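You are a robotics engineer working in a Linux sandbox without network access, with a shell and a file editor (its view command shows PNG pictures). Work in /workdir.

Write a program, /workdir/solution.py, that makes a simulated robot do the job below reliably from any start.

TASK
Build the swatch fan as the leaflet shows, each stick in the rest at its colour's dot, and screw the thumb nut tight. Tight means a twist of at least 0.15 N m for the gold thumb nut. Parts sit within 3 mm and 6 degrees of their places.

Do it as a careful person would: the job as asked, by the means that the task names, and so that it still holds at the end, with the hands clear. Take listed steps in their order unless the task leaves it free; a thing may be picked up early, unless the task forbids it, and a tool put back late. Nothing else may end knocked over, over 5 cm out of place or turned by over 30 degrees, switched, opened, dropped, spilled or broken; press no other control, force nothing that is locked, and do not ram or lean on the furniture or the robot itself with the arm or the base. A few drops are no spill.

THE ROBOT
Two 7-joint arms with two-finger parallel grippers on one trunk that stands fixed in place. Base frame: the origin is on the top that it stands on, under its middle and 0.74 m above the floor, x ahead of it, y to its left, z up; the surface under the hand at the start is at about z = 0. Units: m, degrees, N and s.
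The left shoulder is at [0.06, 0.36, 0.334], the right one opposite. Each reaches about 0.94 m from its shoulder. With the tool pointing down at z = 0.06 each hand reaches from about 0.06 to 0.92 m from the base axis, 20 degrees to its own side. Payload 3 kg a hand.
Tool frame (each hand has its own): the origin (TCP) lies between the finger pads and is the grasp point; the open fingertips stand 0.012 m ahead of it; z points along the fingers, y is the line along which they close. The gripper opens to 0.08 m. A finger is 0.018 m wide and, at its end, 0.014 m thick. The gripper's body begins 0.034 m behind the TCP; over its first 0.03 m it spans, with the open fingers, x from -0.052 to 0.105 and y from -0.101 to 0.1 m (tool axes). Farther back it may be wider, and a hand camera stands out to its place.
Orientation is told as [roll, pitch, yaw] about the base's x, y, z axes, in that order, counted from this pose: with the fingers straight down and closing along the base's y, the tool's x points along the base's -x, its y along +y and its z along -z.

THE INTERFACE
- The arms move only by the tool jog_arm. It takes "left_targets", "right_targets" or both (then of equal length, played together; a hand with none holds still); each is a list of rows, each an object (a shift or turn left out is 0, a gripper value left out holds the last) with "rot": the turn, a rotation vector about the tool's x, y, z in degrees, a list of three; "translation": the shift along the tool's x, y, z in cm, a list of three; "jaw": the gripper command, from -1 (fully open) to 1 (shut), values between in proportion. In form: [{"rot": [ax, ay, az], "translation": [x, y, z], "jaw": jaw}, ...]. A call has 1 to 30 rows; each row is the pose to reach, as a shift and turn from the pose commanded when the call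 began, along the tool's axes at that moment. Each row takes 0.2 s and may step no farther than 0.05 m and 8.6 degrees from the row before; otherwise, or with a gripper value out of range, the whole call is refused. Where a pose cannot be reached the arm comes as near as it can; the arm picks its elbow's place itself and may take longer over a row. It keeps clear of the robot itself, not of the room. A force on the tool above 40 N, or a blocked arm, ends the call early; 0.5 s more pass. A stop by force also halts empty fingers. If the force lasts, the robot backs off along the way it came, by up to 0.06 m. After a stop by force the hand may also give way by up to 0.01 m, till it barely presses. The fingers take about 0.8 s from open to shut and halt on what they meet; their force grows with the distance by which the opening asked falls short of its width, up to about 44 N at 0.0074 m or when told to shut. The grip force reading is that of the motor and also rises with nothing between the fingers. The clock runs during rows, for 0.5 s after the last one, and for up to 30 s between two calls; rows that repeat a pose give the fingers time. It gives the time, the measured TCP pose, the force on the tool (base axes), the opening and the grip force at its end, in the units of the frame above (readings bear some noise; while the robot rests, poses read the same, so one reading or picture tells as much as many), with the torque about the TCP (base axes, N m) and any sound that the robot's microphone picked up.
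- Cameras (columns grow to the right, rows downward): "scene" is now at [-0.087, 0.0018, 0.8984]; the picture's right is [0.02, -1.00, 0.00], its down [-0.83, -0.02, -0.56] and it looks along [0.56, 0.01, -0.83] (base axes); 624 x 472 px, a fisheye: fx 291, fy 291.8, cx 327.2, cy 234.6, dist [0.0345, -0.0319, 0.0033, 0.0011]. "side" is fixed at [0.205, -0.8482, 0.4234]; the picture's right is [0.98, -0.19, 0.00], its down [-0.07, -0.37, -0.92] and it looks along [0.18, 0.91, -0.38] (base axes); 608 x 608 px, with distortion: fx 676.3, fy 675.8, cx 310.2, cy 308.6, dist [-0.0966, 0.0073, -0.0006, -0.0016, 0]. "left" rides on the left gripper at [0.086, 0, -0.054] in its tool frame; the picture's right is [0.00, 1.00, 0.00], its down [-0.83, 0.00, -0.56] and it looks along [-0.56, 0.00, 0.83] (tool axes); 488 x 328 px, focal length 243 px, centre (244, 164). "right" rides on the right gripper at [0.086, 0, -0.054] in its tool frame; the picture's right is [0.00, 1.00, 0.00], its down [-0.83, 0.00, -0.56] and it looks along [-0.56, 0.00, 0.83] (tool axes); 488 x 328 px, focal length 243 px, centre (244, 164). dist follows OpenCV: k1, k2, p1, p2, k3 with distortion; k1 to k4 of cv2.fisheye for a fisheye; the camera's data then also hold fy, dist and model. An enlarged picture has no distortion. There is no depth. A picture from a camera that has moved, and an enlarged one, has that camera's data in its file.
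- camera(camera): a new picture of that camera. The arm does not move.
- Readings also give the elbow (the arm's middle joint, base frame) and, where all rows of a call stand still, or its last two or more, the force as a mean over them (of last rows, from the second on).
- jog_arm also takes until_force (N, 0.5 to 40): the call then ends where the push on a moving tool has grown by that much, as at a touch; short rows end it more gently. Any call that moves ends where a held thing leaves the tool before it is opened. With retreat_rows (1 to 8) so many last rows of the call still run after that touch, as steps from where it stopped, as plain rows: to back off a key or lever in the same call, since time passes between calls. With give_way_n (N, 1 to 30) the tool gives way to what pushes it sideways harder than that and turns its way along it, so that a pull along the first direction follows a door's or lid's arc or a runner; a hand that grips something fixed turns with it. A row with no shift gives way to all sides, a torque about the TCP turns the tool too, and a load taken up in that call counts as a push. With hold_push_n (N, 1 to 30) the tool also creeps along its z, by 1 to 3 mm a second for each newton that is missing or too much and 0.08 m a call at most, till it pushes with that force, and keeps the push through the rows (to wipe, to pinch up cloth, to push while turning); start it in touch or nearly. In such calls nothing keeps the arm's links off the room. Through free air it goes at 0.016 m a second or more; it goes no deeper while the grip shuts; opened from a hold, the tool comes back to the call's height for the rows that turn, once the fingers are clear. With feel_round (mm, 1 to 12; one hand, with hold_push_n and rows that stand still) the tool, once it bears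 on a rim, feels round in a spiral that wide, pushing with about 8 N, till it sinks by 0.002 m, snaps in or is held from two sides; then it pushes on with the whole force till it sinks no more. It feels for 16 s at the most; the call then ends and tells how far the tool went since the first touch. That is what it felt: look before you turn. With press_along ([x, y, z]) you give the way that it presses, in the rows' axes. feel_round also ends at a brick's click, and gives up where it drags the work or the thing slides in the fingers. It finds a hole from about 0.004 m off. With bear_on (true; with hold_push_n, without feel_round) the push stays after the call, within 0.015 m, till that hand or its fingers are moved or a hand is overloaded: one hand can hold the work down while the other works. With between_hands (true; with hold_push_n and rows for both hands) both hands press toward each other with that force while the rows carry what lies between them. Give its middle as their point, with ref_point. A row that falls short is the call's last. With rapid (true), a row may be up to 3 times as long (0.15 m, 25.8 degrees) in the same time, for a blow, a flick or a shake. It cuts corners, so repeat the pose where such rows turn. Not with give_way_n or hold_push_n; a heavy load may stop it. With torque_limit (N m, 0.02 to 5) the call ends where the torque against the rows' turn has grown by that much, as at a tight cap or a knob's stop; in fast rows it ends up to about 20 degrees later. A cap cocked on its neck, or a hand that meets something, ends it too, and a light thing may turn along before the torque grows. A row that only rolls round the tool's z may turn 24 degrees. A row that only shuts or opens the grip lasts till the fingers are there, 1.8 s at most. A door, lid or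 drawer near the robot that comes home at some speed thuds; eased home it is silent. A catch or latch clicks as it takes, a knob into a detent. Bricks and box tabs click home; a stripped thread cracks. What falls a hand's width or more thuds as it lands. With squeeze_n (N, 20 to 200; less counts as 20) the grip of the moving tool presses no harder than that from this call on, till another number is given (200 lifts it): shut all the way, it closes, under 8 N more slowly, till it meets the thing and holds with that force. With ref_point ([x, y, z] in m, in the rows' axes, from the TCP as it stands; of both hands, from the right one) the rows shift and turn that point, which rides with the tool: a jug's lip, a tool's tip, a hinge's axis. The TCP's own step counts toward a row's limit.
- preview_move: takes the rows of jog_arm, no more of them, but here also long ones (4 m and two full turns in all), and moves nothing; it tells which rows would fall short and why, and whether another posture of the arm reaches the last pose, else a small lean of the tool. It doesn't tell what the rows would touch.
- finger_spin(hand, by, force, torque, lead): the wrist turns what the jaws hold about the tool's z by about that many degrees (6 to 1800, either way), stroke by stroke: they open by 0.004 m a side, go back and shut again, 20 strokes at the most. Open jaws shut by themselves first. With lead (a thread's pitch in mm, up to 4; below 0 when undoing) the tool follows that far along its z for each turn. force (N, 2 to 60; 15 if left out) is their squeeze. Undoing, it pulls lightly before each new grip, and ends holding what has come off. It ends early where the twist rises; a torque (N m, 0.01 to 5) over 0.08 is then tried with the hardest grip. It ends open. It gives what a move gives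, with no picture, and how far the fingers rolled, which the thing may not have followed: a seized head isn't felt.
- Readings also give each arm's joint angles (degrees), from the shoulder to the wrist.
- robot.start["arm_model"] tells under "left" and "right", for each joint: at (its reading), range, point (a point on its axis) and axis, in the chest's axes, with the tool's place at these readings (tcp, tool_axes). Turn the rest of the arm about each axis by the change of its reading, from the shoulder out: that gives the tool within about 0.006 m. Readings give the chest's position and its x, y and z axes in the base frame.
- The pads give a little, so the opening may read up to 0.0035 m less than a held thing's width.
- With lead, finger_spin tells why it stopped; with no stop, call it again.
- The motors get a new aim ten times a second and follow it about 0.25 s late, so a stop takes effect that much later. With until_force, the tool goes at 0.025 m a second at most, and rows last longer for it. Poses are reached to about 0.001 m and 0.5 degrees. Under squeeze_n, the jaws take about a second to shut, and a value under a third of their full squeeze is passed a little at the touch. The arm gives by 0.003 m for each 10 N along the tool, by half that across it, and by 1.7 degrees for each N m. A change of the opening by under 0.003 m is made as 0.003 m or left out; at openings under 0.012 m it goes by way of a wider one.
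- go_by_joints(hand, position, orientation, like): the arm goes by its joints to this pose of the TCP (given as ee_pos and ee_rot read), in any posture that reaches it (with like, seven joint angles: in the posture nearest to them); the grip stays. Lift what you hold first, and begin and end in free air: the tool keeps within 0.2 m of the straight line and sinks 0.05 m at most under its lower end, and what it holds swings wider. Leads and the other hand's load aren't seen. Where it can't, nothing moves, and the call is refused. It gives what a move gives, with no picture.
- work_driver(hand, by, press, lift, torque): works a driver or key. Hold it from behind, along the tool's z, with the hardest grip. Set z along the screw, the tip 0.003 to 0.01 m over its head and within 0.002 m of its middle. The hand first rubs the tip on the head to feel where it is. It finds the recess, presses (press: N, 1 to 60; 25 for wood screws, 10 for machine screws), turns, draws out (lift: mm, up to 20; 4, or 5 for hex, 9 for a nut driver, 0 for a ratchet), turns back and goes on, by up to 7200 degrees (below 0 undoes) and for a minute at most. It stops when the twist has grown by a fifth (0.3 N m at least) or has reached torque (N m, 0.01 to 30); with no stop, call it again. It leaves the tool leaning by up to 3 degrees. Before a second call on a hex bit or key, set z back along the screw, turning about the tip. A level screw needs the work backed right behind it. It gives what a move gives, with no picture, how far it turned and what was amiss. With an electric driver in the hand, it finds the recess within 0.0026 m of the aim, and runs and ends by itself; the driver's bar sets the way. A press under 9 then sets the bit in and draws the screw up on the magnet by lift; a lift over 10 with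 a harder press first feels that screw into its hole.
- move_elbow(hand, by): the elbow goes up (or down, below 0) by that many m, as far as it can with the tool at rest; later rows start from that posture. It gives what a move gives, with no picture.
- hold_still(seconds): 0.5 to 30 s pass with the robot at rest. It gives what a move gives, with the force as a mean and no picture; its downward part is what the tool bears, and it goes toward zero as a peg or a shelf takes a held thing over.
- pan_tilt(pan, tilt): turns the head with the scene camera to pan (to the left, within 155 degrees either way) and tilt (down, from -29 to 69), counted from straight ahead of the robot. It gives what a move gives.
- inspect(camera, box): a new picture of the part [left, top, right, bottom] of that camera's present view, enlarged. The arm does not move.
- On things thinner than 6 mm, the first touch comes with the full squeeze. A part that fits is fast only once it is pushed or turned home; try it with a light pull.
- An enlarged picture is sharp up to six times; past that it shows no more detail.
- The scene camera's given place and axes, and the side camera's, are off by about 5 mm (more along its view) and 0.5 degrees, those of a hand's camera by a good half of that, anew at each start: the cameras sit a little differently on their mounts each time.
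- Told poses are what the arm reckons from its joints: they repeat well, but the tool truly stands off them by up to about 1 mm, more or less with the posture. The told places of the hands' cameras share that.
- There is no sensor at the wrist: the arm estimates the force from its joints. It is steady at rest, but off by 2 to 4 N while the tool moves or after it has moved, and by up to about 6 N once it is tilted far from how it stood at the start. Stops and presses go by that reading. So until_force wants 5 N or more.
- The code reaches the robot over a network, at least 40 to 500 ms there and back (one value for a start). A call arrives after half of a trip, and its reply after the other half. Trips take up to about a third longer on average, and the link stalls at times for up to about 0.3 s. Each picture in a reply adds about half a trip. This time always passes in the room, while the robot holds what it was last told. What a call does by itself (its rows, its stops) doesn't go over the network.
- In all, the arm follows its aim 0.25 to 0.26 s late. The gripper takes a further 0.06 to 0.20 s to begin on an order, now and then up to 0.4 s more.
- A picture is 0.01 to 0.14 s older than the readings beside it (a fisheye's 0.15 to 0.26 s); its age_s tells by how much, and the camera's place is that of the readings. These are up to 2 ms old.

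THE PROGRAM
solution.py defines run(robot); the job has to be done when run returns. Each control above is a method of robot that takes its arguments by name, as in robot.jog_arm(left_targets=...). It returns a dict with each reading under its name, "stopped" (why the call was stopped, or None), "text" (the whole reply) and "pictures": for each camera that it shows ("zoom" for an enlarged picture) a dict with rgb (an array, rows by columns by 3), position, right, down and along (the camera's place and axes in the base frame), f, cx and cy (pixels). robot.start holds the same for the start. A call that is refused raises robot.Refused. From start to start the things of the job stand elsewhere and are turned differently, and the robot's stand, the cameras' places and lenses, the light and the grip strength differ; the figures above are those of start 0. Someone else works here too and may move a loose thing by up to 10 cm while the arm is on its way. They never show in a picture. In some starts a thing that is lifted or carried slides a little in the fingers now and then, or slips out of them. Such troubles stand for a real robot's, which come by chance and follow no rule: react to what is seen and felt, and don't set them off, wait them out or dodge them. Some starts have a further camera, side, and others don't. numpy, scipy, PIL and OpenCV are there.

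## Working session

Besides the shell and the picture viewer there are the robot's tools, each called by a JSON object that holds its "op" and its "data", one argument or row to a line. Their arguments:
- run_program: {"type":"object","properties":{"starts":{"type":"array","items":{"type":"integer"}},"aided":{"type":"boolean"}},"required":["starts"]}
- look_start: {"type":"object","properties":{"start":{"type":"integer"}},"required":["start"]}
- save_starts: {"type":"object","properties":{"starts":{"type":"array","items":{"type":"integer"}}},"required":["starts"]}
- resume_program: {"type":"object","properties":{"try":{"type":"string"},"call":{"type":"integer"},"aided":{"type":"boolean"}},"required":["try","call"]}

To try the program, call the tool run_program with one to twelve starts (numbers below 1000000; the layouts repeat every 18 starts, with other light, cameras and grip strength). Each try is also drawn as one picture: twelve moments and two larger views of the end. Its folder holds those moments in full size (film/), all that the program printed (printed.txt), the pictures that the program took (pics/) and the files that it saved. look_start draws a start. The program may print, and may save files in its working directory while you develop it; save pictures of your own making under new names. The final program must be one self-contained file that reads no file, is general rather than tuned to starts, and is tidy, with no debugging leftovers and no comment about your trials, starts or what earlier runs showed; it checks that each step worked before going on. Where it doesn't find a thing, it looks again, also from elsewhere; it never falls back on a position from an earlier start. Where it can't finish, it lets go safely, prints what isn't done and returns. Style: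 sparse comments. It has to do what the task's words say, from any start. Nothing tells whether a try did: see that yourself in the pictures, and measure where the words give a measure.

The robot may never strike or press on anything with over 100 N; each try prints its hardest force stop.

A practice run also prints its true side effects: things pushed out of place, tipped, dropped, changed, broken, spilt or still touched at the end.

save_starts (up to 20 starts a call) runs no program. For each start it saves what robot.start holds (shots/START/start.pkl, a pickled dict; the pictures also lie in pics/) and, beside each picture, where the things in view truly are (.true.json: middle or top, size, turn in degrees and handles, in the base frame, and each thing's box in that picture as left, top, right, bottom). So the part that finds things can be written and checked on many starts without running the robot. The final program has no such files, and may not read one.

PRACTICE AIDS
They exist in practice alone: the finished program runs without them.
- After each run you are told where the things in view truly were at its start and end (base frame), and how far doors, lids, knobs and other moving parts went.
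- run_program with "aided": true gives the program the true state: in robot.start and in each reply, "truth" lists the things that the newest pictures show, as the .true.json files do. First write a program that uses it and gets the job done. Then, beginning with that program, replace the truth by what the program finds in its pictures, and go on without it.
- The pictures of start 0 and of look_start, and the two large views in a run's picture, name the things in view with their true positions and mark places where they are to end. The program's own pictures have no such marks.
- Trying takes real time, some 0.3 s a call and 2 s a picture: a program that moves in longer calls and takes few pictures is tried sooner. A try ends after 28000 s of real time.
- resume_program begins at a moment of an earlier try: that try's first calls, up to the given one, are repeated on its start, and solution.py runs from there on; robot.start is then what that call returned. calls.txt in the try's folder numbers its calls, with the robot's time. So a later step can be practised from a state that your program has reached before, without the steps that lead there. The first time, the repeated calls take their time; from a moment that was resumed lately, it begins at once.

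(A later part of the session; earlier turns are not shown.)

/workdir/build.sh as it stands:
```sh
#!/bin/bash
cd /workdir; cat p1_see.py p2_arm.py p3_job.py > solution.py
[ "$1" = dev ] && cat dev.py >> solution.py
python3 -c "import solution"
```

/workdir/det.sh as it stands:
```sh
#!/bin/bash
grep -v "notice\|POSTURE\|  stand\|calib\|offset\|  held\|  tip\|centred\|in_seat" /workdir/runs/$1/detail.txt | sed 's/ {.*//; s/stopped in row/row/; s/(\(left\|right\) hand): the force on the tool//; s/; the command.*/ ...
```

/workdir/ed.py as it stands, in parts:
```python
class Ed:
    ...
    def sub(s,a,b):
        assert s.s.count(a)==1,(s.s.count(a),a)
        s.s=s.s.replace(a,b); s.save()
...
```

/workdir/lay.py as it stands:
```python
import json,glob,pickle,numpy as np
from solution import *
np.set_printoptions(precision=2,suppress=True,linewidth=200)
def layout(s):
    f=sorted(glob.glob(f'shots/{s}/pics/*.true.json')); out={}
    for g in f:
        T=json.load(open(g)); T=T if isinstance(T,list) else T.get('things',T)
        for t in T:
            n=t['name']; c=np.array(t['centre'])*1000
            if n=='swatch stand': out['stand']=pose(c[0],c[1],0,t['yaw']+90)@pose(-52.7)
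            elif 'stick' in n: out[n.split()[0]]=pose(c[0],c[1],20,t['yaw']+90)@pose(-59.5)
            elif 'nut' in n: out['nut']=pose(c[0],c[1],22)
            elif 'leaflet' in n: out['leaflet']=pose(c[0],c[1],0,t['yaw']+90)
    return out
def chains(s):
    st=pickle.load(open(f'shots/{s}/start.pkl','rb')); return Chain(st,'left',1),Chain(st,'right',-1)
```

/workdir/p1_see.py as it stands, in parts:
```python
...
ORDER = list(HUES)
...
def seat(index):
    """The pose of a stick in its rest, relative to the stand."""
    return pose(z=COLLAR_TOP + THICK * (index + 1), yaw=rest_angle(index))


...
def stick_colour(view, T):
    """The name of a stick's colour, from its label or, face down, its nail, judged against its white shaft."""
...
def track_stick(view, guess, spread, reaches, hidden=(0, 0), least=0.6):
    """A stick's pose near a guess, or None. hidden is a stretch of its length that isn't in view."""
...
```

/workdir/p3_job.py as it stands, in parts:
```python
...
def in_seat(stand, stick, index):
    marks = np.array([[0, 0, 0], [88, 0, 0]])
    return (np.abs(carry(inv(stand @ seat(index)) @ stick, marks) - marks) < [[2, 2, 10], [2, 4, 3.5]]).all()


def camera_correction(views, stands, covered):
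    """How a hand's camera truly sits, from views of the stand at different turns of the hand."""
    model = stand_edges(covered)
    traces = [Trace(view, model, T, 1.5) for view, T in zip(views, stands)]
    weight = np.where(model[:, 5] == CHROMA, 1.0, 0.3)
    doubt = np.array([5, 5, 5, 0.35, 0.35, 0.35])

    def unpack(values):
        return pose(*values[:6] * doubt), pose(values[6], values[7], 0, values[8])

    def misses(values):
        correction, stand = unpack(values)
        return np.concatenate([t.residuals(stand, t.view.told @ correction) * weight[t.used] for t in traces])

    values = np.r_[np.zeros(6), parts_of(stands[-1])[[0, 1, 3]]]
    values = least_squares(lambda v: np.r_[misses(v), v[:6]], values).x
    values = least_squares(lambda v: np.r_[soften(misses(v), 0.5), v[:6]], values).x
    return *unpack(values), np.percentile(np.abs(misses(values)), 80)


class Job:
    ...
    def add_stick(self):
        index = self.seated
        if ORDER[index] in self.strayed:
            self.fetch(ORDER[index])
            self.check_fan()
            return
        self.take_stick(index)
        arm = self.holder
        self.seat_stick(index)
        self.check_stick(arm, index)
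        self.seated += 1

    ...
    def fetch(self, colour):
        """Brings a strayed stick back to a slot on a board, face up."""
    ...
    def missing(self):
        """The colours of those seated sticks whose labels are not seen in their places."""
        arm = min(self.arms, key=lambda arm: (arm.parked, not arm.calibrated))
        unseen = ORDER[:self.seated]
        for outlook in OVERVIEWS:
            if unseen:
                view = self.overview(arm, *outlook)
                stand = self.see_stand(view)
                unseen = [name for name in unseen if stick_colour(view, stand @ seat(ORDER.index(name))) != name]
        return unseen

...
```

```bash
cd /workdir && cp p3_job.py p3_v52.bak && cat > e.py <<'E'
from ed import Ed
e=Ed('p3_job.py')
e.sub('''def camera_correction(views''','''def shows_seated(view, stand, index):
    """Whether a view from high above shows a stick in its rest. Its eye may be covered."""
    T = track_stick(view, stand @ seat(index), (3, 3, 0, 4, 0, 0), (6, 3, 2, 1), (-10, 30), 0.5)
    return T is not None and stick_colour(view, T) == ORDER[index] and in_seat(stand, T, index)


def camera_correction(views''')
e.sub('''        if ORDER[index] in self.strayed:
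            self.fetch(ORDER[index])
''','''        strays = [colour for colour in ORDER[index:] if colour in self.strayed]
        if strays:
            self.fetch(strays[-1])
''')
e.sub('''"""The colours of those seated sticks whose labels are not seen in their places."""''','''"""The colours of those seated sticks that are not seen in their rests."""''')
e.sub('''if stick_colour(view, stand @ seat(ORDER.index(name))) != name]''','''if not shows_seated(view, stand, ORDER.index(name))]''')
E
cat ed.py; python3 e.py; ./build.sh; grep -n "strays\|shows_seated" p3_job.py; cat mkresume.py; cat mknut.py
```

```text
class Ed:
    def __init__(s,f): s.f=f; s.s=open(f).read()
    def sub(s,a,b):
        assert s.s.count(a)==1,(s.s.count(a),a)
        s.s=s.s.replace(a,b); s.save()
    def between(s,a,b,new):
        i=s.s.index(a); j=s.s.index(b,i); s.s=s.s[:i]+new+s.s[j:]; s.save()
    def save(s): open(s.f,'w').write(s.s)
75:def shows_seated(view, stand, index):
432:        strays = [colour for colour in ORDER[index:] if colour in self.strayed]
433:        if strays:
434:            self.fetch(strays[-1])
790:                unseen = [name for name in unseen if not shows_seated(view, stand, ORDER.index(name))]
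"""usage: mkresume.py RUN:COLOUR[:k] ...  builds solution.py that resumes after the (k-th) test drop of that part"""
import sys,re,subprocess
subprocess.run(['./build.sh'])
from lay import *
cases={}
for a in sys.argv[1:]:
    run,colour,*k=a.split(':'); s=int(run.split('start')[1]); txt=open(f'runs/{run}/detail.txt').read()
    m=list(re.finditer(rf'TEST DROP {colour} call (\d+)',txt))[int(k[0]) if k else 0]
    n=int(m.group(1))-txt[:m.start()].count('REFUSED')+1
    t=float(open(f'runs/{run}/calls.txt').read().split('\n')[n-1].split()[1])
    L=layout(s%18); cases[t]=(colour,{k:parts_of(L[k]).round(1).tolist() for k in ORDER+['nut'] if k in L})
    print(run,colour,'call',n,'t',t)
subprocess.run(['./build.sh','dev'])
open('solution.py','a').write(f'''
CASES = {cases!r}
VERBOSE = True
def _run(robot):
    colour, homes = CASES[min(CASES, key=lambda t: abs(t - robot.start['t']))]
    j = Job(robot); j.seated = (ORDER + ['nut']).index(colour)
    j.homes = {{k: pose(*v) for k, v in homes.items()}}; j.strayed.add(colour); j.handled.update((ORDER + ['nut'])[:j.seated + 1])
    j.places = {{k: T for k, T in j.homes.items() if k not in j.handled}}
    for a in j.arms: a.rise(HOVER)
    first = j.seated
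    for _ in range(14):
        try: j.recover(); (j.add_stick if j.seated < 7 else j.add_nut)()
        except (Trouble, robot.Refused) as e: print('trouble:', e)
        if j.seated > first or j.tight: return print('RECOVERED')
    print('FAILED')
trace(Job, 'turn_over', lambda r, j: print('turned over', SPY.n))
trace(Job, 'put_back', lambda r, j: print('put back', SPY.n))
trace(Job, 'drag', lambda r, j, *a: print('dragged', SPY.n))
''')
"""usage: mknut.py LAYOUT  builds solution.py that resumes with the fan built and the nut to do"""
import sys,subprocess
subprocess.run(['./build.sh'])
from lay import *
L=layout(int(sys.argv[1])%18); homes={k:parts_of(L[k]).round(1).tolist() for k in ORDER+['nut'] if k in L}
subprocess.run(['./build.sh','dev'])
open('solution.py','a').write(f'''
VERBOSE = True
def _run(robot):
    j = Job(robot); j.seated = 7
    j.homes = {{k: pose(*v) for k, v in {homes!r}.items()}}; j.handled.update(ORDER)
    j.work()
trace(Job, 'put_back', lambda r, j: print('put back', SPY.n))
''')
```

```bash
cd /workdir && python3 mkresume.py 052_start142:orange 052_start143:nut:1
```

```text
052_start142 orange call 531 t 946.8
052_start143 nut call 1103 t 2271.2
```

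{"op": "resume_program", "data": {
  "try": "052_start142",
  "call": 531
}}

```text
start 142: the program ran to its end; ended at 1281 s after 178 calls; force stops 0; side effects: none; picture: runs/053_start142/film.png
truly, at the start (base frame, m): swatch stand middle [0.247, -0.062, 0.028], turned 165.0 degrees; purple display stick middle [0.341, 0.201, 0.019], turned -81.0 degrees; blue display stick middle [0.306, -0.293, 0.019], turned -97.0 degrees; teal display stick middle [0.301, -0.334, 0.019], turned -97.0 degrees; green display stick middle [0.329, 0.284, 0.019], turned -81.0 degrees; yellow display stick middle [0.348, 0.16, 0.019], turned -81.0 degrees; orange display stick middle [0.312, -0.251, 0.019], turned -97.0 degrees; red display stick middle [0.335, 0.243, 0.019], turned -81.0 degrees; gold thumb nut middle [0.292, -0.375, 0.015], turned 83.0 degrees; swatch fan leaflet middle [0.55, -0.121, 0.133], turned -89.0 degrees; parts board middle [0.305, -0.314, 0.009], turned -97.0 degrees
truly, at the end (base frame, m): swatch stand middle [0.25, -0.063, 0.028], turned 166.0 degrees; purple display stick middle [0.315, -0.04, 0.026], turned -119.0 degrees; blue display stick middle [0.298, -0.059, 0.029], turned -144.0 degrees; teal display stick middle [0.274, -0.07, 0.032], turned -169.0 degrees; green display stick middle [0.249, -0.069, 0.035], turned 166.0 degrees; yellow display stick middle [0.226, -0.058, 0.038], turned 141.0 degrees; orange display stick middle [0.21, -0.037, 0.041], turned 115.0 degrees; red display stick middle [0.335, 0.243, 0.019], turned -81.0 degrees; gold thumb nut middle [0.292, -0.374, 0.015], turned 83.0 degrees; parts board middle [0.305, -0.312, 0.009], turned -97.0 degrees; parts board middle [0.339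, 0.222, 0.009], turned -81.0 degrees; swatch fan leaflet middle [0.55, -0.121, 0.133], turned -89.0 degrees
dragged 54
put back 71
put back 113
RECOVERED
END t None calls 178
```

{"op": "resume_program", "data": {
  "try": "052_start143",
  "call": 1103
}}

```text
start 143: the program ran to its end; ended at 2709 s after 216 calls; force stops 0; side effects: none; picture: runs/054_start143/film.png
truly, at the start (base frame, m): swatch stand middle [0.228, 0.006, 0.028], turned -155.0 degrees; purple display stick middle [0.318, 0.249, 0.019], turned -103.0 degrees; blue display stick middle [0.28, -0.235, 0.019], turned -88.0 degrees; teal display stick middle [0.281, -0.277, 0.019], turned -88.0 degrees; green display stick middle [0.336, 0.331, 0.019], turned -103.0 degrees; yellow display stick middle [0.309, 0.208, 0.019], turned -103.0 degrees; orange display stick middle [0.278, -0.193, 0.019], turned -88.0 degrees; red display stick middle [0.327, 0.29, 0.019], turned -103.0 degrees; gold thumb nut middle [0.279, -0.319, 0.015], turned 92.0 degrees; swatch fan leaflet middle [0.58, 0.063, 0.133], turned -81.0 degrees; parts board middle [0.281, -0.256, 0.009], turned -88.0 degrees
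truly, at the end (base frame, m): swatch stand middle [0.228, 0.006, 0.028], turned -156.0 degrees; purple display stick middle [0.265, 0.065, 0.026], turned -80.0 degrees; blue display stick middle [0.264, 0.039, 0.029], turned -105.0 degrees; teal display stick middle [0.252, 0.016, 0.032], turned -131.0 degrees; green display stick middle [0.231, 0.0, 0.035], turned -156.0 degrees; yellow display stick middle [0.206, -0.005, 0.038], turned 180.0 degrees; orange display stick middle [0.181, 0.001, 0.041], turned 154.0 degrees; red display stick middle [0.161, 0.018, 0.044], turned 128.0 degrees; gold thumb nut middle [0.207, 0.055, 0.052], turned 48.0 degrees; parts board middle [0.323, 0.269, 0.009], turned -103.0 degrees; parts board middle [0.281, -0.256, 0.009], turned -87.0 degrees; swatch fan leaflet middle [0.58, 0.063, 0.133], turned -81.0 degrees; purple towel middle [0.368, 0.514, 0.023], its own corners [[0.29, 0.578, 0.003], [0.362, 0.461, 0.002], [0.479, 0.457, 0.003], [0.333, 0.596, 0.011]], 25% lying open
put back 67
RECOVERED
END t 2709.3 calls 216
```

```bash
cd /workdir && ./det.sh 053_start142 | grep -v "^  #\|   stick\|settled" | head -30; ./build.sh dev && tail -3 solution.py | cut -c1-120
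```

```text
CHOOSE orange view left 0
CHOOSE orange drag left (112, 0, 270)/(30, 315)
dragged 54
CHOOSE orange view left 0
CHOOSE orange left 0/112
   pinch 64 15.8 29.3
CHOOSE orange place 0
put back 71
CHOOSE yellow view left 0
CHOOSE yellow left 0/112
   pinch 105 15.8 28.7
CHOOSE yellow place 2
put back 113
CHOOSE yellow left 0
   pinch 128 9.799999999999999 29.5
CHOOSE orange left 0
   pinch 159 9.799999999999999 29.0
RECOVERED
END t None calls 178
    print('END t', SPY.last.get('t'), 'calls', SPY.n)
    pickle.dump(LOG, open('log.pkl', 'wb')); open('detail.txt', 'w').write('\n'.join(DETAIL) + '\n')
trace(globals(), 'settled', lambda r, v, T, p: print('   settled', SPY.n, P(r), r is not T))
```

{"op": "run_program", "data": {
  "starts": [148,149,150,151,152,153,154,155,156,157,158,159]
}}

```text
start 148: the program ran to its end; ended at 695 s after 425 calls; force stops 0; side effects: none; picture: runs/055_start148/film.png
truly, at the start (base frame, m): swatch stand middle [0.334, -0.05, 0.028], turned -84.0 degrees; purple display stick middle [0.294, 0.216, 0.019], turned -86.0 degrees; blue display stick middle [0.308, -0.295, 0.019], turned -92.0 degrees; teal display stick middle [0.306, -0.337, 0.019], turned -92.0 degrees; green display stick middle [0.288, 0.3, 0.019], turned -86.0 degrees; yellow display stick middle [0.297, 0.174, 0.019], turned -86.0 degrees; orange display stick middle [0.31, -0.253, 0.019], turned -92.0 degrees; red display stick middle [0.291, 0.258, 0.019], turned -86.0 degrees; gold thumb nut middle [0.3, -0.379, 0.015], turned 88.0 degrees; swatch fan leaflet middle [0.573, -0.032, 0.133], turned -89.0 degrees; parts board middle [0.308, -0.316, 0.009], turned -92.0 degrees
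truly, at the end (base frame, m): swatch stand middle [0.333, -0.048, 0.028], turned -84.0 degrees; purple display stick middle [0.289, 0.005, 0.026], turned -9.0 degrees; blue display stick middle [0.314, -0.005, 0.029], turned -34.0 degrees; teal display stick middle [0.331, -0.023, 0.032], turned -59.0 degrees; green display stick middle [0.34, -0.047, 0.035], turned -84.0 degrees; yellow display stick middle [0.337, -0.073, 0.038], turned -109.0 degrees; orange display stick middle [0.323, -0.095, 0.041], turned -134.0 degrees; red display stick middle [0.302, -0.11, 0.044], turned -160.0 degrees; gold thumb nut middle [0.28, -0.054, 0.052], turned -66.0 degrees; purple towel middle [0.368, 0.464, 0.023], its own corners [[0.29, 0.528, 0.003], [0.362, 0.411, 0.002], [0.479, 0.407, 0.003], [0.334, 0.546, 0.011]], 25% lying open; swatch fan leaflet middle [0.573, -0.032, 0.133], turned -89.0 degrees; parts board middle [0.308, -0.316, 0.009], turned -92.0 degrees; parts board middle [0.294, 0.237, 0.009], turned -86.0 degrees
The fan is built and the nut is tight.
END t 695.2 calls 425

start 149: the program ran to its end; ended at 749 s after 415 calls; force stops 0; side effects: none; picture: runs/055_start149/film.png
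truly, at the start (base frame, m): swatch stand middle [0.322, 0.115, 0.028], turned -93.0 degrees; purple display stick middle [0.339, 0.358, 0.019], turned -91.0 degrees; blue display stick middle [0.299, -0.132, 0.019], turned -89.0 degrees; teal display stick middle [0.299, -0.174, 0.019], turned -89.0 degrees; green display stick middle [0.341, 0.442, 0.019], turned -91.0 degrees; yellow display stick middle [0.338, 0.316, 0.019], turned -91.0 degrees; orange display stick middle [0.299, -0.09, 0.019], turned -89.0 degrees; red display stick middle [0.34, 0.4, 0.019], turned -91.0 degrees; gold thumb nut middle [0.296, -0.216, 0.015], turned 91.0 degrees; swatch fan leaflet middle [0.546, 0.028, 0.133], turned -93.0 degrees; parts board middle [0.34, 0.379, 0.009], turned -91.0 degrees; parts board middle [0.3, -0.153, 0.009], turned -89.0 degrees
truly, at the end (base frame, m): swatch stand middle [0.321, 0.117, 0.028], turned -93.0 degrees; purple display stick middle [0.286, 0.176, 0.026], turned -18.0 degrees; blue display stick middle [0.308, 0.163, 0.029], turned -43.0 degrees; teal display stick middle [0.323, 0.141, 0.032], turned -69.0 degrees; green display stick middle [0.327, 0.116, 0.035], turned -93.0 degrees; yellow display stick middle [0.321, 0.092, 0.038], turned -118.0 degrees; orange display stick middle [0.304, 0.072, 0.041], turned -143.0 degrees; red display stick middle [0.279, 0.061, 0.044], turned -169.0 degrees; gold thumb nut middle [0.268, 0.12, 0.052], turned -73.0 degrees; parts board middle [0.34, 0.379, 0.009], turned -91.0 degrees; swatch fan leaflet middle [0.546, 0.028, 0.133], turned -93.0 degrees; purple towel middle [0.368, 0.614, 0.023], its own corners [[0.29, 0.678, 0.003], [0.362, 0.561, 0.002], [0.479, 0.557, 0.003],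 [0.334, 0.696, 0.011]], 25% lying open
nut: the nut is not where it was
The fan is built and the nut is tight.
END t 748.9 calls 415

start 150: the program ran to its end; ended at 870 s after 487 calls; force stops 0; side effects: none; picture: runs/055_start150/film.png
truly, at the start (base frame, m): swatch stand middle [0.186, -0.002, 0.028], turned -94.0 degrees; purple display stick middle [0.249, 0.24, 0.019], turned -95.0 degrees; blue display stick middle [0.275, -0.243, 0.019], turned -94.0 degrees; teal display stick middle [0.272, -0.285, 0.019], turned -94.0 degrees; green display stick middle [0.257, 0.324, 0.019], turned -95.0 degrees; yellow display stick middle [0.245, 0.198, 0.019], turned -95.0 degrees; orange display stick middle [0.278, -0.201, 0.019], turned -94.0 degrees; red display stick middle [0.253, 0.282, 0.019], turned -95.0 degrees; gold thumb nut middle [0.265, -0.326, 0.015], turned 86.0 degrees; swatch fan leaflet middle [0.527, 0.003, 0.133], turned -91.0 degrees; parts board middle [0.274, -0.264, 0.009], turned -94.0 degrees; parts board middle [0.252, 0.261, 0.009], turned -95.0 degrees
truly, at the end (base frame, m): swatch stand middle [0.185, -0.002, 0.028], turned -94.0 degrees; purple display stick middle [0.152, 0.059, 0.026], turned -19.0 degrees; blue display stick middle [0.174, 0.046, 0.029], turned -44.0 degrees; teal display stick middle [0.188, 0.024, 0.032], turned -69.0 degrees; green display stick middle [0.192, -0.001, 0.035], turned -94.0 degrees; yellow display stick middle [0.184, -0.027, 0.038], turned -120.0 degrees; orange display stick middle [0.167, -0.045, 0.041], turned -145.0 degrees; red display stick middle [0.143, -0.056, 0.044], turned -170.0 degrees; gold thumb nut middle [0.133, 0.003, 0.052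], turned -54.0 degrees; purple towel middle [0.318, 0.514, 0.023], its own corners [[0.24, 0.578, 0.003], [0.312, 0.461, 0.002], [0.429, 0.457, 0.003], [0.284, 0.596, 0.011]], 25% lying open; swatch fan leaflet middle [0.527, 0.003, 0.133], turned -91.0 degrees; parts board middle [0.274, -0.264, 0.009], turned -94.0 degrees
The fan is built and the nut is tight.
END t 869.5 calls 487

start 151: the program ran to its end; ended at 795 s after 439 calls; force stops 0; side effects: none; picture: runs/055_start151/film.png
truly, at the start (base frame, m): swatch stand middle [0.274, 0.102, 0.028], turned 104.0 degrees; purple display stick middle [0.319, 0.349, 0.019], turned -89.0 degrees; blue display stick middle [0.309, -0.139, 0.019], turned -90.0 degrees; teal display stick middle [0.309, -0.181, 0.019], turned -90.0 degrees; green display stick middle [0.317, 0.433, 0.019], turned -89.0 degrees; yellow display stick middle [0.32, 0.307, 0.019], turned -89.0 degrees; orange display stick middle [0.309, -0.097, 0.019], turned -90.0 degrees; red display stick middle [0.318, 0.391, 0.019], turned -89.0 degrees; gold thumb nut middle [0.305, -0.223, 0.015], turned 90.0 degrees; swatch fan leaflet middle [0.598, 0.115, 0.133], turned -83.0 degrees; parts board middle [0.319, 0.37, 0.009], turned -89.0 degrees
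truly, at the end (base frame, m): swatch stand middle [0.274, 0.101, 0.028], turned 104.0 degrees; purple display stick middle [0.325, 0.055, 0.026], turned 180.0 degrees; blue display stick middle [0.3, 0.061, 0.029], turned 155.0 degrees; teal display stick middle [0.28, 0.077, 0.032], turned 129.0 degrees; green display stick middle [0.268, 0.1, 0.035], turned 104.0 degrees; yellow display stick middle [0.267, 0.125, 0.038], turned 79.0 degrees; orange display stick middle [0.277, 0.149, 0.041], turned 54.0 degrees; red display stick middle [0.297, 0.166, 0.044], turned 29.0 degrees; gold thumb nut middle [0.325, 0.115, 0.052], turned 58.0 degrees; swatch fan leaflet middle [0.598, 0.115, 0.133], turned -83.0 degrees; parts board middle [0.319, 0.37, 0.009], turned -89.0 degrees; purple towel middle [0.368, 0.614, 0.023], its own corners [[0.29, 0.678, 0.003], [0.362, 0.561, 0.002], [0.479, 0.557, 0.003], [0.333, 0.696, 0.011]], 25% lying open
The fan is built and the nut is tight.
END t 794.8 calls 439

start 152: the program ran to its end; ended at 667 s after 416 calls; force stops 0; side effects: none; picture: runs/055_start152/film.png
truly, at the start (base frame, m): swatch stand middle [0.319, 0.065, 0.028], turned -85.0 degrees; purple display stick middle [0.309, 0.299, 0.019], turned -90.0 degrees; blue display stick middle [0.307, -0.203, 0.019], turned -90.0 degrees; teal display stick middle [0.308, -0.245, 0.019], turned -90.0 degrees; green display stick middle [0.309, 0.383, 0.019], turned -90.0 degrees; yellow display stick middle [0.309, 0.257, 0.019], turned -90.0 degrees; orange display stick middle [0.307, -0.161, 0.019], turned -90.0 degrees; red display stick middle [0.309, 0.341, 0.019], turned -90.0 degrees; gold thumb nut middle [0.261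, -0.295, 0.015], turned 104.0 degrees; swatch fan leaflet middle [0.58, 0.119, 0.133], turned -77.0 degrees; parts board middle [0.31, 0.32, 0.009], turned -90.0 degrees; parts board middle [0.308, -0.224, 0.009], turned -90.0 degrees
truly, at the end (base frame, m): swatch stand middle [0.318, 0.067, 0.028], turned -85.0 degrees; purple display stick middle [0.275, 0.121, 0.026], turned -10.0 degrees; blue display stick middle [0.299, 0.112, 0.029], turned -35.0 degrees; teal display stick middle [0.316, 0.093, 0.032], turned -60.0 degrees; green display stick middle [0.324, 0.068, 0.035], turned -85.0 degrees; yellow display stick middle [0.321, 0.043, 0.038], turned -110.0 degrees; orange display stick middle [0.307, 0.02, 0.041], turned -136.0 degrees; red display stick middle [0.285, 0.007, 0.044], turned -161.0 degrees; gold thumb nut middle [0.265, 0.063, 0.052], turned -160.0 degrees; swatch fan leaflet middle [0.58, 0.119, 0.133], turned -77.0 degrees; parts board middle [0.31, 0.32, 0.009], turned -90.0 degrees; purple towel middle [0.368, 0.564, 0.023], its own corners [[0.29, 0.628, 0.003], [0.362, 0.511, 0.002], [0.479, 0.507, 0.003], [0.334, 0.646, 0.011]], 25% lying open; parts board middle [0.308, -0.224, 0.009], turned -90.0 degrees
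nut: the nut lies too near another thing for this hold
The fan is built and the nut is tight.
END t 666.6 calls 416

start 153: the program ran to its end; ended at 928 s after 517 calls; force stops 0; side effects: none; picture: runs/055_start153/film.png
truly, at the start (base frame, m): swatch stand middle [0.228, 0.038, 0.028], turned -14.0 degrees; purple display stick middle [0.309, 0.253, 0.019], turned -92.0 degrees; blue display stick middle [0.276, -0.247, 0.019], turned -92.0 degrees; teal display stick middle [0.274, -0.289, 0.019], turned -92.0 degrees; green display stick middle [0.312, 0.337, 0.019], turned -92.0 degrees; yellow display stick middle [0.308, 0.211, 0.019], turned -92.0 degrees; orange display stick middle [0.277, -0.205, 0.019], turned -92.0 degrees; red display stick middle [0.311, 0.295, 0.019], turned -92.0 degrees; gold thumb nut middle [0.268, -0.331, 0.015], turned 88.0 degrees; swatch fan leaflet middle [0.565, 0.033, 0.133], turned -83.0 degrees; parts board middle [0.276, -0.268, 0.009], turned -92.0 degrees
truly, at the end (base frame, m): swatch stand middle [0.226, 0.038, 0.028], turned -14.0 degrees; purple display stick middle [0.161, 0.014, 0.026], turned 62.0 degrees; blue display stick middle [0.178, 0.034, 0.029], turned 37.0 degrees; teal display stick middle [0.202, 0.045, 0.032], turned 11.0 degrees; green display stick middle [0.229, 0.044, 0.035], turned -14.0 degrees; yellow display stick middle [0.251, 0.032, 0.038], turned -39.0 degrees; orange display stick middle [0.267, 0.013, 0.041], turned -64.0 degrees; red display stick middle [0.273, -0.013, 0.044], turned -90.0 degrees; gold thumb nut middle [0.214, -0.013, 0.052], turned -144.0 degrees; purple towel middle [0.368, 0.514, 0.023], its own corners [[0.29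, 0.578, 0.003], [0.362, 0.461, 0.002], [0.479, 0.457, 0.003], [0.333, 0.596, 0.011]], 25% lying open; swatch fan leaflet middle [0.565, 0.033, 0.133], turned -83.0 degrees; parts board middle [0.311, 0.274, 0.009], turned -92.0 degrees; parts board middle [0.276, -0.268, 0.009], turned -92.0 degrees
purple stick: the right hand did not get to its goal
blue stick: the right hand did not get to its goal
The fan is built and the nut is tight.
END t 927.8 calls 517

start 154: the program ran to its end; ended at 807 s after 431 calls; force stops 0; side effects: none; picture: runs/055_start154/film.png
truly, at the start (base frame, m): swatch stand middle [0.229, 0.016, 0.028], turned 9.0 degrees; purple display stick middle [0.253, 0.231, 0.019], turned -93.0 degrees; blue display stick middle [0.26, -0.236, 0.019], turned -92.0 degrees; teal display stick middle [0.258, -0.278, 0.019], turned -92.0 degrees; green display stick middle [0.258, 0.314, 0.019], turned -93.0 degrees; yellow display stick middle [0.251, 0.189, 0.019], turned -93.0 degrees; orange display stick middle [0.261, -0.194, 0.019], turned -92.0 degrees; red display stick middle [0.255, 0.272, 0.019], turned -93.0 degrees; gold thumb nut middle [0.23, -0.321, 0.015], turned 44.0 degrees; swatch fan leaflet middle [0.518, 0.033, 0.133], turned -96.0 degrees; parts board middle [0.26, -0.257, 0.009], turned -92.0 degrees
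truly, at the end (base frame, m): swatch stand middle [0.228, 0.016, 0.028], turned 10.0 degrees; purple display stick middle [0.178, -0.031, 0.026], turned 85.0 degrees; blue display stick middle [0.186, -0.006, 0.029], turned 59.0 degrees; teal display stick middle [0.202, 0.012, 0.032], turned 35.0 degrees; green display stick middle [0.227, 0.022, 0.035], turned 10.0 degrees; yellow display stick middle [0.252, 0.021, 0.038], turned -15.0 degrees; orange display stick middle [0.275, 0.009, 0.041], turned -41.0 degrees; red display stick middle [0.29, -0.012, 0.044], turned -66.0 degrees; gold thumb nut middle [0.237, -0.036, 0.052], turned 20.0 degrees; swatch fan leaflet middle [0.518, 0.033, 0.133], turned -96.0 degrees; purple towel middle [0.318, 0.514, 0.023], its own corners [[0.24, 0.578, 0.003], [0.312, 0.461, 0.002], [0.429, 0.457, 0.003], [0.283, 0.596, 0.011]], 25% lying open
The fan is built and the nut is tight.
END t 807.1 calls 431

start 155: the program ran to its end; ended at 797 s after 486 calls; force stops 0; side effects: none; picture: runs/055_start155/film.png
truly, at the start (base frame, m): swatch stand middle [0.294, -0.046, 0.028], turned -86.0 degrees; purple display stick middle [0.301, 0.213, 0.019], turned -92.0 degrees; blue display stick middle [0.305, -0.283, 0.019], turned -87.0 degrees; teal display stick middle [0.307, -0.325, 0.019], turned -87.0 degrees; green display stick middle [0.304, 0.297, 0.019], turned -92.0 degrees; yellow display stick middle [0.3, 0.171, 0.019], turned -92.0 degrees; orange display stick middle [0.303, -0.241, 0.019], turned -87.0 degrees; red display stick middle [0.303, 0.255, 0.019], turned -92.0 degrees; gold thumb nut middle [0.267, -0.37, 0.015], turned -162.0 degrees; swatch fan leaflet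 middle [0.573, -0.06, 0.133], turned -75.0 degrees; parts board middle [0.307, -0.304, 0.009], turned -87.0 degrees
truly, at the end (base frame, m): swatch stand middle [0.293, -0.045, 0.028], turned -87.0 degrees; purple display stick middle [0.252, 0.01, 0.026], turned -12.0 degrees; blue display stick middle [0.275, 0.0, 0.029], turned -37.0 degrees; teal display stick middle [0.292, -0.019, 0.032], turned -62.0 degrees; green display stick middle [0.299, -0.044, 0.035], turned -87.0 degrees; yellow display stick middle [0.295, -0.069, 0.038], turned -112.0 degrees; orange display stick middle [0.28, -0.091, 0.041], turned -137.0 degrees; red display stick middle [0.258, -0.105, 0.044], turned -163.0 degrees; gold thumb nut middle [0.24, -0.048, 0.052], turned -34.0 degrees; purple towel middle [0.368, 0.464, 0.023], its own corners [[0.29, 0.528, 0.003], [0.362, 0.411, 0.002], [0.479, 0.407, 0.003], [0.334, 0.546, 0.011]], 25% lying open; swatch fan leaflet middle [0.573, -0.06, 0.133], turned -75.0 degrees; parts board middle [0.307, -0.304, 0.009], turned -87.0 degrees; parts board middle [0.303, 0.234, 0.009], turned -92.0 degrees
The fan is built and the nut is tight.
END t 797.0 calls 486

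start 156: the program ran to its end; ended at 631 s after 411 calls; force stops 0; side effects: none; picture: runs/055_start156/film.png
truly, at the start (base frame, m): swatch stand middle [0.295, 0.003, 0.028], turned -81.0 degrees; purple display stick middle [0.335, 0.256, 0.019], turned -94.0 degrees; blue display stick middle [0.275, -0.239, 0.019], turned -92.0 degrees; teal display stick middle [0.274, -0.281, 0.019], turned -92.0 degrees; green display stick middle [0.341, 0.34, 0.019], turned -94.0 degrees; yellow display stick middle [0.332, 0.214, 0.019], turned -94.0 degrees; orange display stick middle [0.276, -0.197, 0.019], turned -92.0 degrees; red display stick middle [0.338, 0.298, 0.019], turned -94.0 degrees; gold thumb nut middle [0.268, -0.323, 0.015], turned 88.0 degrees; swatch fan leaflet middle [0.569, 0.123, 0.133], turned -83.0 degrees; parts board middle [0.275, -0.26, 0.009], turned -92.0 degrees; parts board middle [0.337, 0.277, 0.009], turned -94.0 degrees
truly, at the end (base frame, m): swatch stand middle [0.295, 0.003, 0.028], turned -81.0 degrees; purple display stick middle [0.249, 0.054, 0.026], turned -6.0 degrees; blue display stick middle [0.273, 0.046, 0.029], turned -31.0 degrees; teal display stick middle [0.292, 0.029, 0.032], turned -56.0 degrees; green display stick middle [0.301, 0.005, 0.035], turned -81.0 degrees; yellow display stick middle [0.3, -0.021, 0.038], turned -106.0 degrees; orange display stick middle [0.287, -0.044, 0.041], turned -132.0 degrees; red display stick middle [0.266, -0.059, 0.044], turned -157.0 degrees; gold thumb nut middle [0.242, -0.005, 0.052], turned -111.0 degrees; swatch fan leaflet middle [0.569, 0.123, 0.133], turned -83.0 degrees; purple towel middle [0.368, 0.514, 0.023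], its own corners [[0.29, 0.578, 0.003], [0.362, 0.461, 0.002], [0.479, 0.457, 0.003], [0.334, 0.596, 0.011]], 25% lying open; parts board middle [0.337, 0.277, 0.009], turned -94.0 degrees
The fan is built and the nut is tight.
END t 630.6 calls 411

start 157: the program ran to its end; ended at 822 s after 435 calls; force stops 1, the hardest at 40 N; side effects: none; picture: runs/055_start157/film.png
truly, at the start (base frame, m): swatch stand middle [0.326, -0.03, 0.028], turned -90.0 degrees; purple display stick middle [0.315, 0.205, 0.019], turned -87.0 degrees; blue display stick middle [0.323, -0.288, 0.019], turned -86.0 degrees; teal display stick middle [0.326, -0.33, 0.019], turned -86.0 degrees; green display stick middle [0.311, 0.289, 0.019], turned -87.0 degrees; yellow display stick middle [0.317, 0.163, 0.019], turned -87.0 degrees; orange display stick middle [0.32, -0.246, 0.019], turned -86.0 degrees; red display stick middle [0.313, 0.247, 0.019], turned -87.0 degrees; gold thumb nut middle [0.325, -0.372, 0.015], turned 94.0 degrees; swatch fan leaflet middle [0.594, -0.104, 0.133], turned -98.0 degrees; parts board middle [0.325, -0.309, 0.009], turned -86.0 degrees
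truly, at the end (base frame, m): swatch stand middle [0.324, -0.029, 0.028], turned -90.0 degrees; purple display stick middle [0.287, 0.028, 0.026], turned -15.0 degrees; blue display stick middle [0.31, 0.016, 0.029], turned -40.0 degrees; teal display stick middle [0.324, -0.004, 0.032], turned -65.0 degrees; green display stick middle [0.331, -0.029, 0.035], turned -90.0 degrees; yellow display stick middle [0.325, -0.054, 0.038], turned -115.0 degrees; orange display stick middle [0.309, -0.075, 0.041], turned -140.0 degrees; red display stick middle [0.286, -0.087, 0.044], turned -166.0 degrees; gold thumb nut middle [0.271, -0.029, 0.052], turned -171.0 degrees; swatch fan leaflet middle [0.594, -0.104, 0.133], turned -98.0 degrees; purple towel middle [0.368, 0.464, 0.023], its own corners [[0.29, 0.528, 0.003], [0.362, 0.411, 0.002], [0.479, 0.407, 0.003], [0.334, 0.546, 0.011]], 25% lying open; parts board middle [0.325, -0.309, 0.009], turned -86.0 degrees; parts board middle [0.315, 0.226, 0.009], turned -87.0 degrees
The fan is built and the nut is tight.
END t 821.6 calls 435

start 158: the program ran to its end; ended at 977 s after 543 calls; force stops 0; side effects: none; picture: runs/055_start158/film.png
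truly, at the start (base frame, m): swatch stand middle [0.274, -0.047, 0.028], turned -98.0 degrees; purple display stick middle [0.249, 0.21, 0.019], turned -98.0 degrees; blue display stick middle [0.241, -0.292, 0.019], turned -86.0 degrees; teal display stick middle [0.245, -0.334, 0.019], turned -86.0 degrees; green display stick middle [0.261, 0.293, 0.019], turned -98.0 degrees; yellow display stick middle [0.243, 0.168, 0.019], turned -98.0 degrees; orange display stick middle [0.238, -0.25, 0.019], turned -86.0 degrees; red display stick middle [0.255, 0.251, 0.019], turned -98.0 degrees; gold thumb nut middle [0.244, -0.376, 0.015], turned 94.0 degrees; swatch fan leaflet middle [0.54, -0.098, 0.133], turned -80.0 degrees; parts board middle [0.244, -0.313, 0.009], turned -86.0 degrees; parts board middle [0.253, 0.231, 0.009], turned -98.0 degrees
truly, at the end (base frame, m): swatch stand middle [0.273, -0.046, 0.028], turned -98.0 degrees; purple display stick middle [0.243, 0.016, 0.026], turned -23.0 degrees; blue display stick middle [0.264, 0.001, 0.029], turned -48.0 degrees; teal display stick middle [0.277, -0.021, 0.032], turned -73.0 degrees; green display stick middle [0.28, -0.047, 0.035], turned -98.0 degrees; yellow display stick middle [0.271, -0.071, 0.038], turned -123.0 degrees; orange display stick middle [0.252, -0.089, 0.041], turned -148.0 degrees; red display stick middle [0.227, -0.098, 0.044], turned -174.0 degrees; gold thumb nut middle [0.221, -0.039, 0.052], turned 104.0 degrees; swatch fan leaflet middle [0.54, -0.098, 0.133], turned -80.0 degrees; purple towel middle [0.318, 0.464, 0.023], its own corners [[0.24, 0.528, 0.003], [0.312, 0.411, 0.002], [0.429, 0.407, 0.003], [0.284, 0.546, 0.011]], 25% lying open
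     TEXT heard: thud, thud | stopped (left hand): the held thing left the tool; the commanded pose is now the measured one
teal stick: the left arm did not get to its goal
The fan is built and the nut is tight.
END t 976.3 calls 543

start 159: the program ran to its end; ended at 649 s after 397 calls; force stops 0; side effects: none; picture: runs/055_start159/film.png
truly, at the start (base frame, m): swatch stand middle [0.271, 0.003, 0.028], turned -92.0 degrees; purple display stick middle [0.26, 0.259, 0.019], turned -84.0 degrees; blue display stick middle [0.267, -0.243, 0.019], turned -91.0 degrees; teal display stick middle [0.266, -0.285, 0.019], turned -91.0 degrees; green display stick middle [0.251, 0.343, 0.019], turned -84.0 degrees; yellow display stick middle [0.264, 0.218, 0.019], turned -84.0 degrees; orange display stick middle [0.268, -0.201, 0.019], turned -91.0 degrees; red display stick middle [0.255, 0.301, 0.019], turned -84.0 degrees; gold thumb nut middle [0.261, -0.327, 0.015], turned 89.0 degrees; swatch fan leaflet middle [0.548, 0.003, 0.133], turned -85.0 degrees; parts board middle [0.267, -0.264, 0.009], turned -91.0 degrees
truly, at the end (base frame, m): swatch stand middle [0.271, 0.004, 0.028], turned -92.0 degrees; purple display stick middle [0.234, 0.062, 0.026], turned -17.0 degrees; blue display stick middle [0.257, 0.05, 0.029], turned -42.0 degrees; teal display stick middle [0.272, 0.03, 0.032], turned -67.0 degrees; green display stick middle [0.278, 0.003, 0.035], turned -92.0 degrees; yellow display stick middle [0.271, -0.021, 0.038], turned -117.0 degrees; orange display stick middle [0.255, -0.041, 0.041], turned -142.0 degrees; red display stick middle [0.231, -0.053, 0.044], turned -168.0 degrees; gold thumb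 nut middle [0.218, 0.005, 0.052], turned -115.0 degrees; purple towel middle [0.318, 0.514, 0.023], its own corners [[0.24, 0.578, 0.003], [0.312, 0.461, 0.002], [0.429, 0.457, 0.003], [0.284, 0.596, 0.011]], 25% lying open; swatch fan leaflet middle [0.548, 0.003, 0.133], turned -85.0 degrees
The fan is built and the nut is tight.
END t 648.6 calls 397
```

```bash
cd /workdir; for s in 157 153; do echo == $s; ./det.sh 055_start$s | grep -v "   stick\|   pinch\|   twist\|nut on post" | head -60; done
```

```text
== 157
CHOOSE purple right 0
CHOOSE blue right 30
CHOOSE teal left 0
CHOOSE green right 0
CHOOSE yellow right 0
CHOOSE orange left 0
CHOOSE red left 22
CHOOSE nut left 240/0
   nut 279 [ 323.55 -372.68   21.43] in hand [ -7.3    4.02 -94.05] 
   nut 281 [ 323.58 -372.62   21.55] in hand [ -0.08  -0.13 -26.38] 
   nut 283 [ 324.06 -371.4    22.35] in hand [-0.99 -0.34 -0.7 ] 
  # 298 jog_arm left 527.1 [0.2718, -0.0302, 0.0654] [0.0, 0.0, -0.1]  F [-0.9, 3.1, 0.5] 0.0239 25.7 row 17  passed its limit at 40 N (the readings are from after the st
   strokes left 2.0 (np.float64(-15.690994783517226), 200)
   strokes right 2.0 (np.float64(211.30937385956014), 200)
CHOOSE strokes left
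The fan is built and the nut is tight.
END t 821.6 calls 435
== 153
CHOOSE purple right 0
  # 35 jog_arm right 61.5 [0.3195, 0.2535, 0.0642] [-0.2, 0.1, -2.5]  F [-0.1, 0.4, -0.4] 0.0 20.5 row 8 (right hand): the held thing left the tool
purple stick: the right hand did not get to its goal
CHOOSE purple view right 0
   settled 67 [252.97 256.82  19.87  -2.69   0.     0.4 ] True
CHOOSE purple right 0/60
   settled 70 [253.   256.74  19.87  -2.32   0.    -0.46] True
   settled 72 [252.75 256.81  19.87  -2.64   0.    -0.1 ] True
CHOOSE purple place 0
CHOOSE purple right 12
CHOOSE blue right 30
  # 126 jog_arm right 224.9 [0.2864, -0.2471, 0.0494] [0.0, 30.2, -2.2]  F [-0.1, 0.9, 0.0] 0.0 20.6 row 5 (right hand): the held thing left the tool
blue stick: the right hand did not get to its goal
CHOOSE blue view left 0
   settled 143 [ 216.24 -243.86   19.66   -2.37    0.     -0.22] True
CHOOSE blue left 0/60
   settled 146 [ 216.16 -243.93   19.66   -2.4     0.      0.  ] True
   settled 148 [ 215.85 -243.65   19.66   -2.47    0.      0.2 ] True
CHOOSE blue place 0
CHOOSE blue left 0
  # 185 jog_arm left 341.6 [0.1741, 0.0425, 0.0364] [0.0, -0.1, 126.1]  F [0.7, -1.1, 2.1] 0.01 26.2 row 18  changed by as much as was asked
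CHOOSE teal right 30
CHOOSE green right 0
CHOOSE yellow right 0
CHOOSE orange left 0
CHOOSE red right 0
CHOOSE nut left 210/0
  # 375 go_by_joints REFUSED it found no way there; nothing moved
   nut 378 [ 265.77 -332.15   17.65] in hand [  1.46   4.51 -97.47] 
   nut 380 [ 267.56 -331.13   21.21] in hand [ -2.34   0.04 -22.69] 
   nut 382 [ 268.16 -330.78   21.79] in hand [-0.81 -0.05 -0.35] 
  # 387 go_by_joints REFUSED it found no way there; nothing moved
  # 401 jog_arm left 687.3 [0.2145, -0.014, 0.0651] [0.3, -0.1, 0.0]  F [-1.2, 0.5, 0.9] 0.024 25.6 row 16  changed by as much as was asked
   strokes left 2.0 (np.float64(-22.22985387144402), 200)
   strokes right 2.0 (np.float64(220.18758016798967), 200)
CHOOSE strokes left
  # 421 jog_arm left 728.2 [0.2138, -0.014, 0.0652] [0.0, 0.2, -37.9]  F [0.1, -0.6, 0.9] 0.0244 25.9 row 3 (left hand): the torque grew by the amount asked
  # 439 jog_arm left 768.8 [0.2136, -0.0138, 0.0639] [0.1, 0.1, -132.0]  F [-0.5, 1.2, 3.2] 0.024 25.6 row 15 (left hand): the torque grew by the amount asked
The fan is built and the nut is tight.
END t 927.8 calls 517
```

```bash
cd /workdir && for s in 149 152 158; do echo == $s; ./det.sh 055_start$s | grep -v "   stick\|   pinch\|   twist\|nut on post\|CHOOSE [pbgyor]" | head -50; done; for s in 148 149 150 151 152 153 154 155 156 157 158 159; do echo -n "$s: "; grep "^   pinch" runs/055_start$s/detail.txt | head -1 | awk '{printf "grip %s: ",$4}'; grep "^   twist" runs/055_start$s/detail.txt | tail -14 | awk '{printf "%s ",$3}'; echo; done
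```

```text
== 149
CHOOSE teal left 12
CHOOSE nut left 330/0
   nut 270 [ 295.86 -214.11   20.58] in hand [  5.01   4.13 -94.48] 
nut: the nut is not where it was
CHOOSE nut right 150/0
   nut 289 [ 357.14 -204.58   19.92] in hand [ -5.8   -1.41 -95.04] 
   nut 291 [ 357.71 -204.8    21.07] in hand [ -0.11  -0.13 -24.36] 
   nut 293 [ 357.76 -204.59   21.24] in hand [ 0.38  0.33 -1.01] 
  # 313 jog_arm right 518.7 [0.2674, 0.1194, 0.0669] [0.1, 0.0, -0.2]  F [-1.2, -0.6, -0.7] 0.0236 25.6 row 17  changed by as much as was asked
   strokes left 6.1 (np.float64(9.922176590085371), 200)
   strokes right 2.0 (np.float64(220.39561355552826), 200)
CHOOSE strokes right
  # 388 jog_arm right 701.9 [0.268, 0.1195, 0.0592] [-0.1, 0.1, 42.7]  F [0.4, 0.8, -0.6] 0.0236 33.5 row 23 (right hand): the torque grew by the amount asked
The fan is built and the nut is tight.
END t 748.9 calls 415
== 152
CHOOSE teal left 0
CHOOSE nut left 150/0
  # 270 go_by_joints REFUSED it found no way there; nothing moved
   nut 273 [ 261.35 -296.43   21.52] in hand [  0.25  -9.17 -94.12] 
   nut 275 [ 261.32 -296.23   21.34] in hand [ -0.02  -0.92 -26.57] 
nut: the nut lies too near another thing for this hold
CHOOSE nut left 210/0
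  # 278 go_by_joints REFUSED it found no way there; nothing moved
   nut 281 [ 260.29 -297.18   19.33] in hand [  0.87  -0.37 -95.99] 
   nut 283 [ 261.22 -296.58   21.24] in hand [ -0.91  -0.64 -24.47] 
   nut 285 [ 261.84 -295.98   21.93] in hand [-0.67 -0.63 -0.77] 
  # 300 jog_arm left 436.7 [0.2663, 0.062, 0.0653] [0.0, 0.0, -30.1]  F [0.6, 1.0, -0.1] 0.0235 33.0 row 16  changed by as much as was asked
   strokes left 2.0 (np.float64(-9.09917265801397), 200)
   strokes right 2.0 (np.float64(217.90569606351534), 200)
CHOOSE strokes left
  # 332 jog_arm left 504.2 [0.2655, 0.0624, 0.0643] [-0.2, -0.1, -44.4]  F [0.8, -1.1, 0.8] 0.0239 33.5 row 5 (left hand): the torque grew by the amount asked
  # 380 jog_arm left 614.0 [0.2651, 0.0627, 0.0595] [-0.1, 0.2, -165.8]  F [0.6, -0.3, 0.2] 0.0235 33.5 row 21 (left hand): the torque grew by the amount asked
The fan is built and the nut is tight.
END t 666.6 calls 416
== 158
  # 71 go_by_joints REFUSED it found no way there; nothing moved
CHOOSE teal left 30
  # 115 go_by_joints left 189.8 [0.2785, -0.2843, 0.1204] [-0.7, 30.3, 5.7] [57.4, 44.0, 9.2, 86.3, 25.2, 62.7, 56.2] F [0.7, 1.3, 2.2] 0.0 27.0 stopped (left hand): the 
     heard: thud, thud | stopped (left hand): the held thing left the tool
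teal stick: the left arm did not get to its goal
CHOOSE teal view left 180
  # 130 go_by_joints REFUSED it found no way there; nothing moved
   settled 132 [ 195.85 -309.18   16.84   13.73    0.    177.81] True
CHOOSE teal left 0/86
   settled 136 [ 195.55 -308.96   22.35   13.6     4.15  178.99] False
   settled 138 [ 195.92 -308.76   20.02   13.54    2.94  179.27] False
CHOOSE teal place 0
  # 173 jog_arm right 315.1 [0.2431, 0.2114, 0.0279] [0.1, 0.0, -8.3]  F [-3.3, 3.0, 3.4] 0.0099 35.3 row 16  changed by as much as was asked
CHOOSE teal right 0
CHOOSE nut right -10.0/48
   nut 357 [ 243.99 -376.     23.62] in hand [ 69.07   0.63 -59.4 ] 
   nut 359 [ 243.97 -375.97   22.86] in hand [  4.99  -0.04 -34.46] 
   nut 361 [ 243.7  -375.95   22.97] in hand [ 4.38  0.23 -8.75] 
CHOOSE nut place 1
  # 367 jog_arm right 625.8 [0.2365, -0.2488, 0.0322] [-0.2, 48.0, 4.2]  F [-0.2, 1.8, 6.0] 0.0231 35.2 row 16  changed by as much as was asked
   strokes left 2.0 (np.float64(-22.0283239195238), 200)
   strokes right 2.1 (np.float64(217.10686823808186), 200)
CHOOSE strokes right
CHOOSE nut left 340/0
  # 389 go_by_joints REFUSED it found no way there; nothing moved
   nut 392 [ 233.61 -249.73   19.27] in hand [  0.77   0.38 -96.04] 
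   nut 394 [ 232.65 -249.42   20.99] in hand [ -0.95   0.41 -24.58] 
   nut 396 [ 232.63 -249.2    21.34] in hand [-0.83  0.   -0.85] 
   strokes left 2.0 (np.float64(-22.255089390316556), 200)
   strokes right 2.1 (np.float64(217.43673311021766), 200)
CHOOSE strokes left
The fan is built and the nut is tight.
END t 976.3 calls 543
148: grip 35.0: -0.01 -0.04 0.01 -0.02 -0.05 -0.01 -0.01 -0.04 0.02 0.08 0.07 0.16 0.23 0.2 
149: grip 42.0: 0.03 -0.02 -0.04 -0.05 -0.05 -0.01 -0.01 -0.02 0.07 0.05 -0.16 0.28 0.03 0.23 
150: grip 23.3: 0.01 0.0 -0.01 -0.03 -0.02 0.01 -0.04 0.17 0.11 0.08 0.21 0.1 0.03 0.18 
151: grip 23.8: 0.0 -0.02 -0.02 -0.02 0.05 0.06 0.16 0.09 0.14 0.15 0.24 0.1 -0.09 0.25 
152: grip 33.0: -0.01 -0.02 -0.02 0.03 -0.02 -0.01 0.01 0.02 -0.2 0.04 0.29 0.12 0.14 0.29 
153: grip 25.7: 0.01 0.01 0.0 -0.01 -0.02 0.02 -0.03 0.01 0.08 0.07 0.29 0.07 0.02 0.25 
154: grip 40.2: 0.0 0.01 0.05 0.01 0.03 -0.03 -0.01 -0.02 -0.03 -0.04 0.23 0.12 0.03 0.25 
155: grip 28.0: -0.02 -0.04 -0.02 -0.03 -0.01 -0.03 0.06 0.08 -0.03 0.13 0.02 0.23 0.04 0.24 
156: grip 24.9: 0.01 0.02 -0.03 -0.02 0.03 -0.02 -0.01 0.0 0.08 0.07 0.23 0.15 0.03 0.19 
157: grip 41.2: -0.02 0.03 0.03 -0.02 0.0 -0.02 -0.02 -0.02 -0.02 -0.08 -0.09 -0.02 0.23 0.24 
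158: grip 34.7: -0.01 0.09 -0.02 -0.05 -0.01 -0.02 0.01 -0.03 -0.01 0.17 0.28 0.16 0.09 0.22 
159: grip 41.8: -0.05 0.0 -0.01 -0.02 0.0 -0.01 0.09 -0.04 -0.04 -0.02 0.01 -0.05 0.31 0.35 
```

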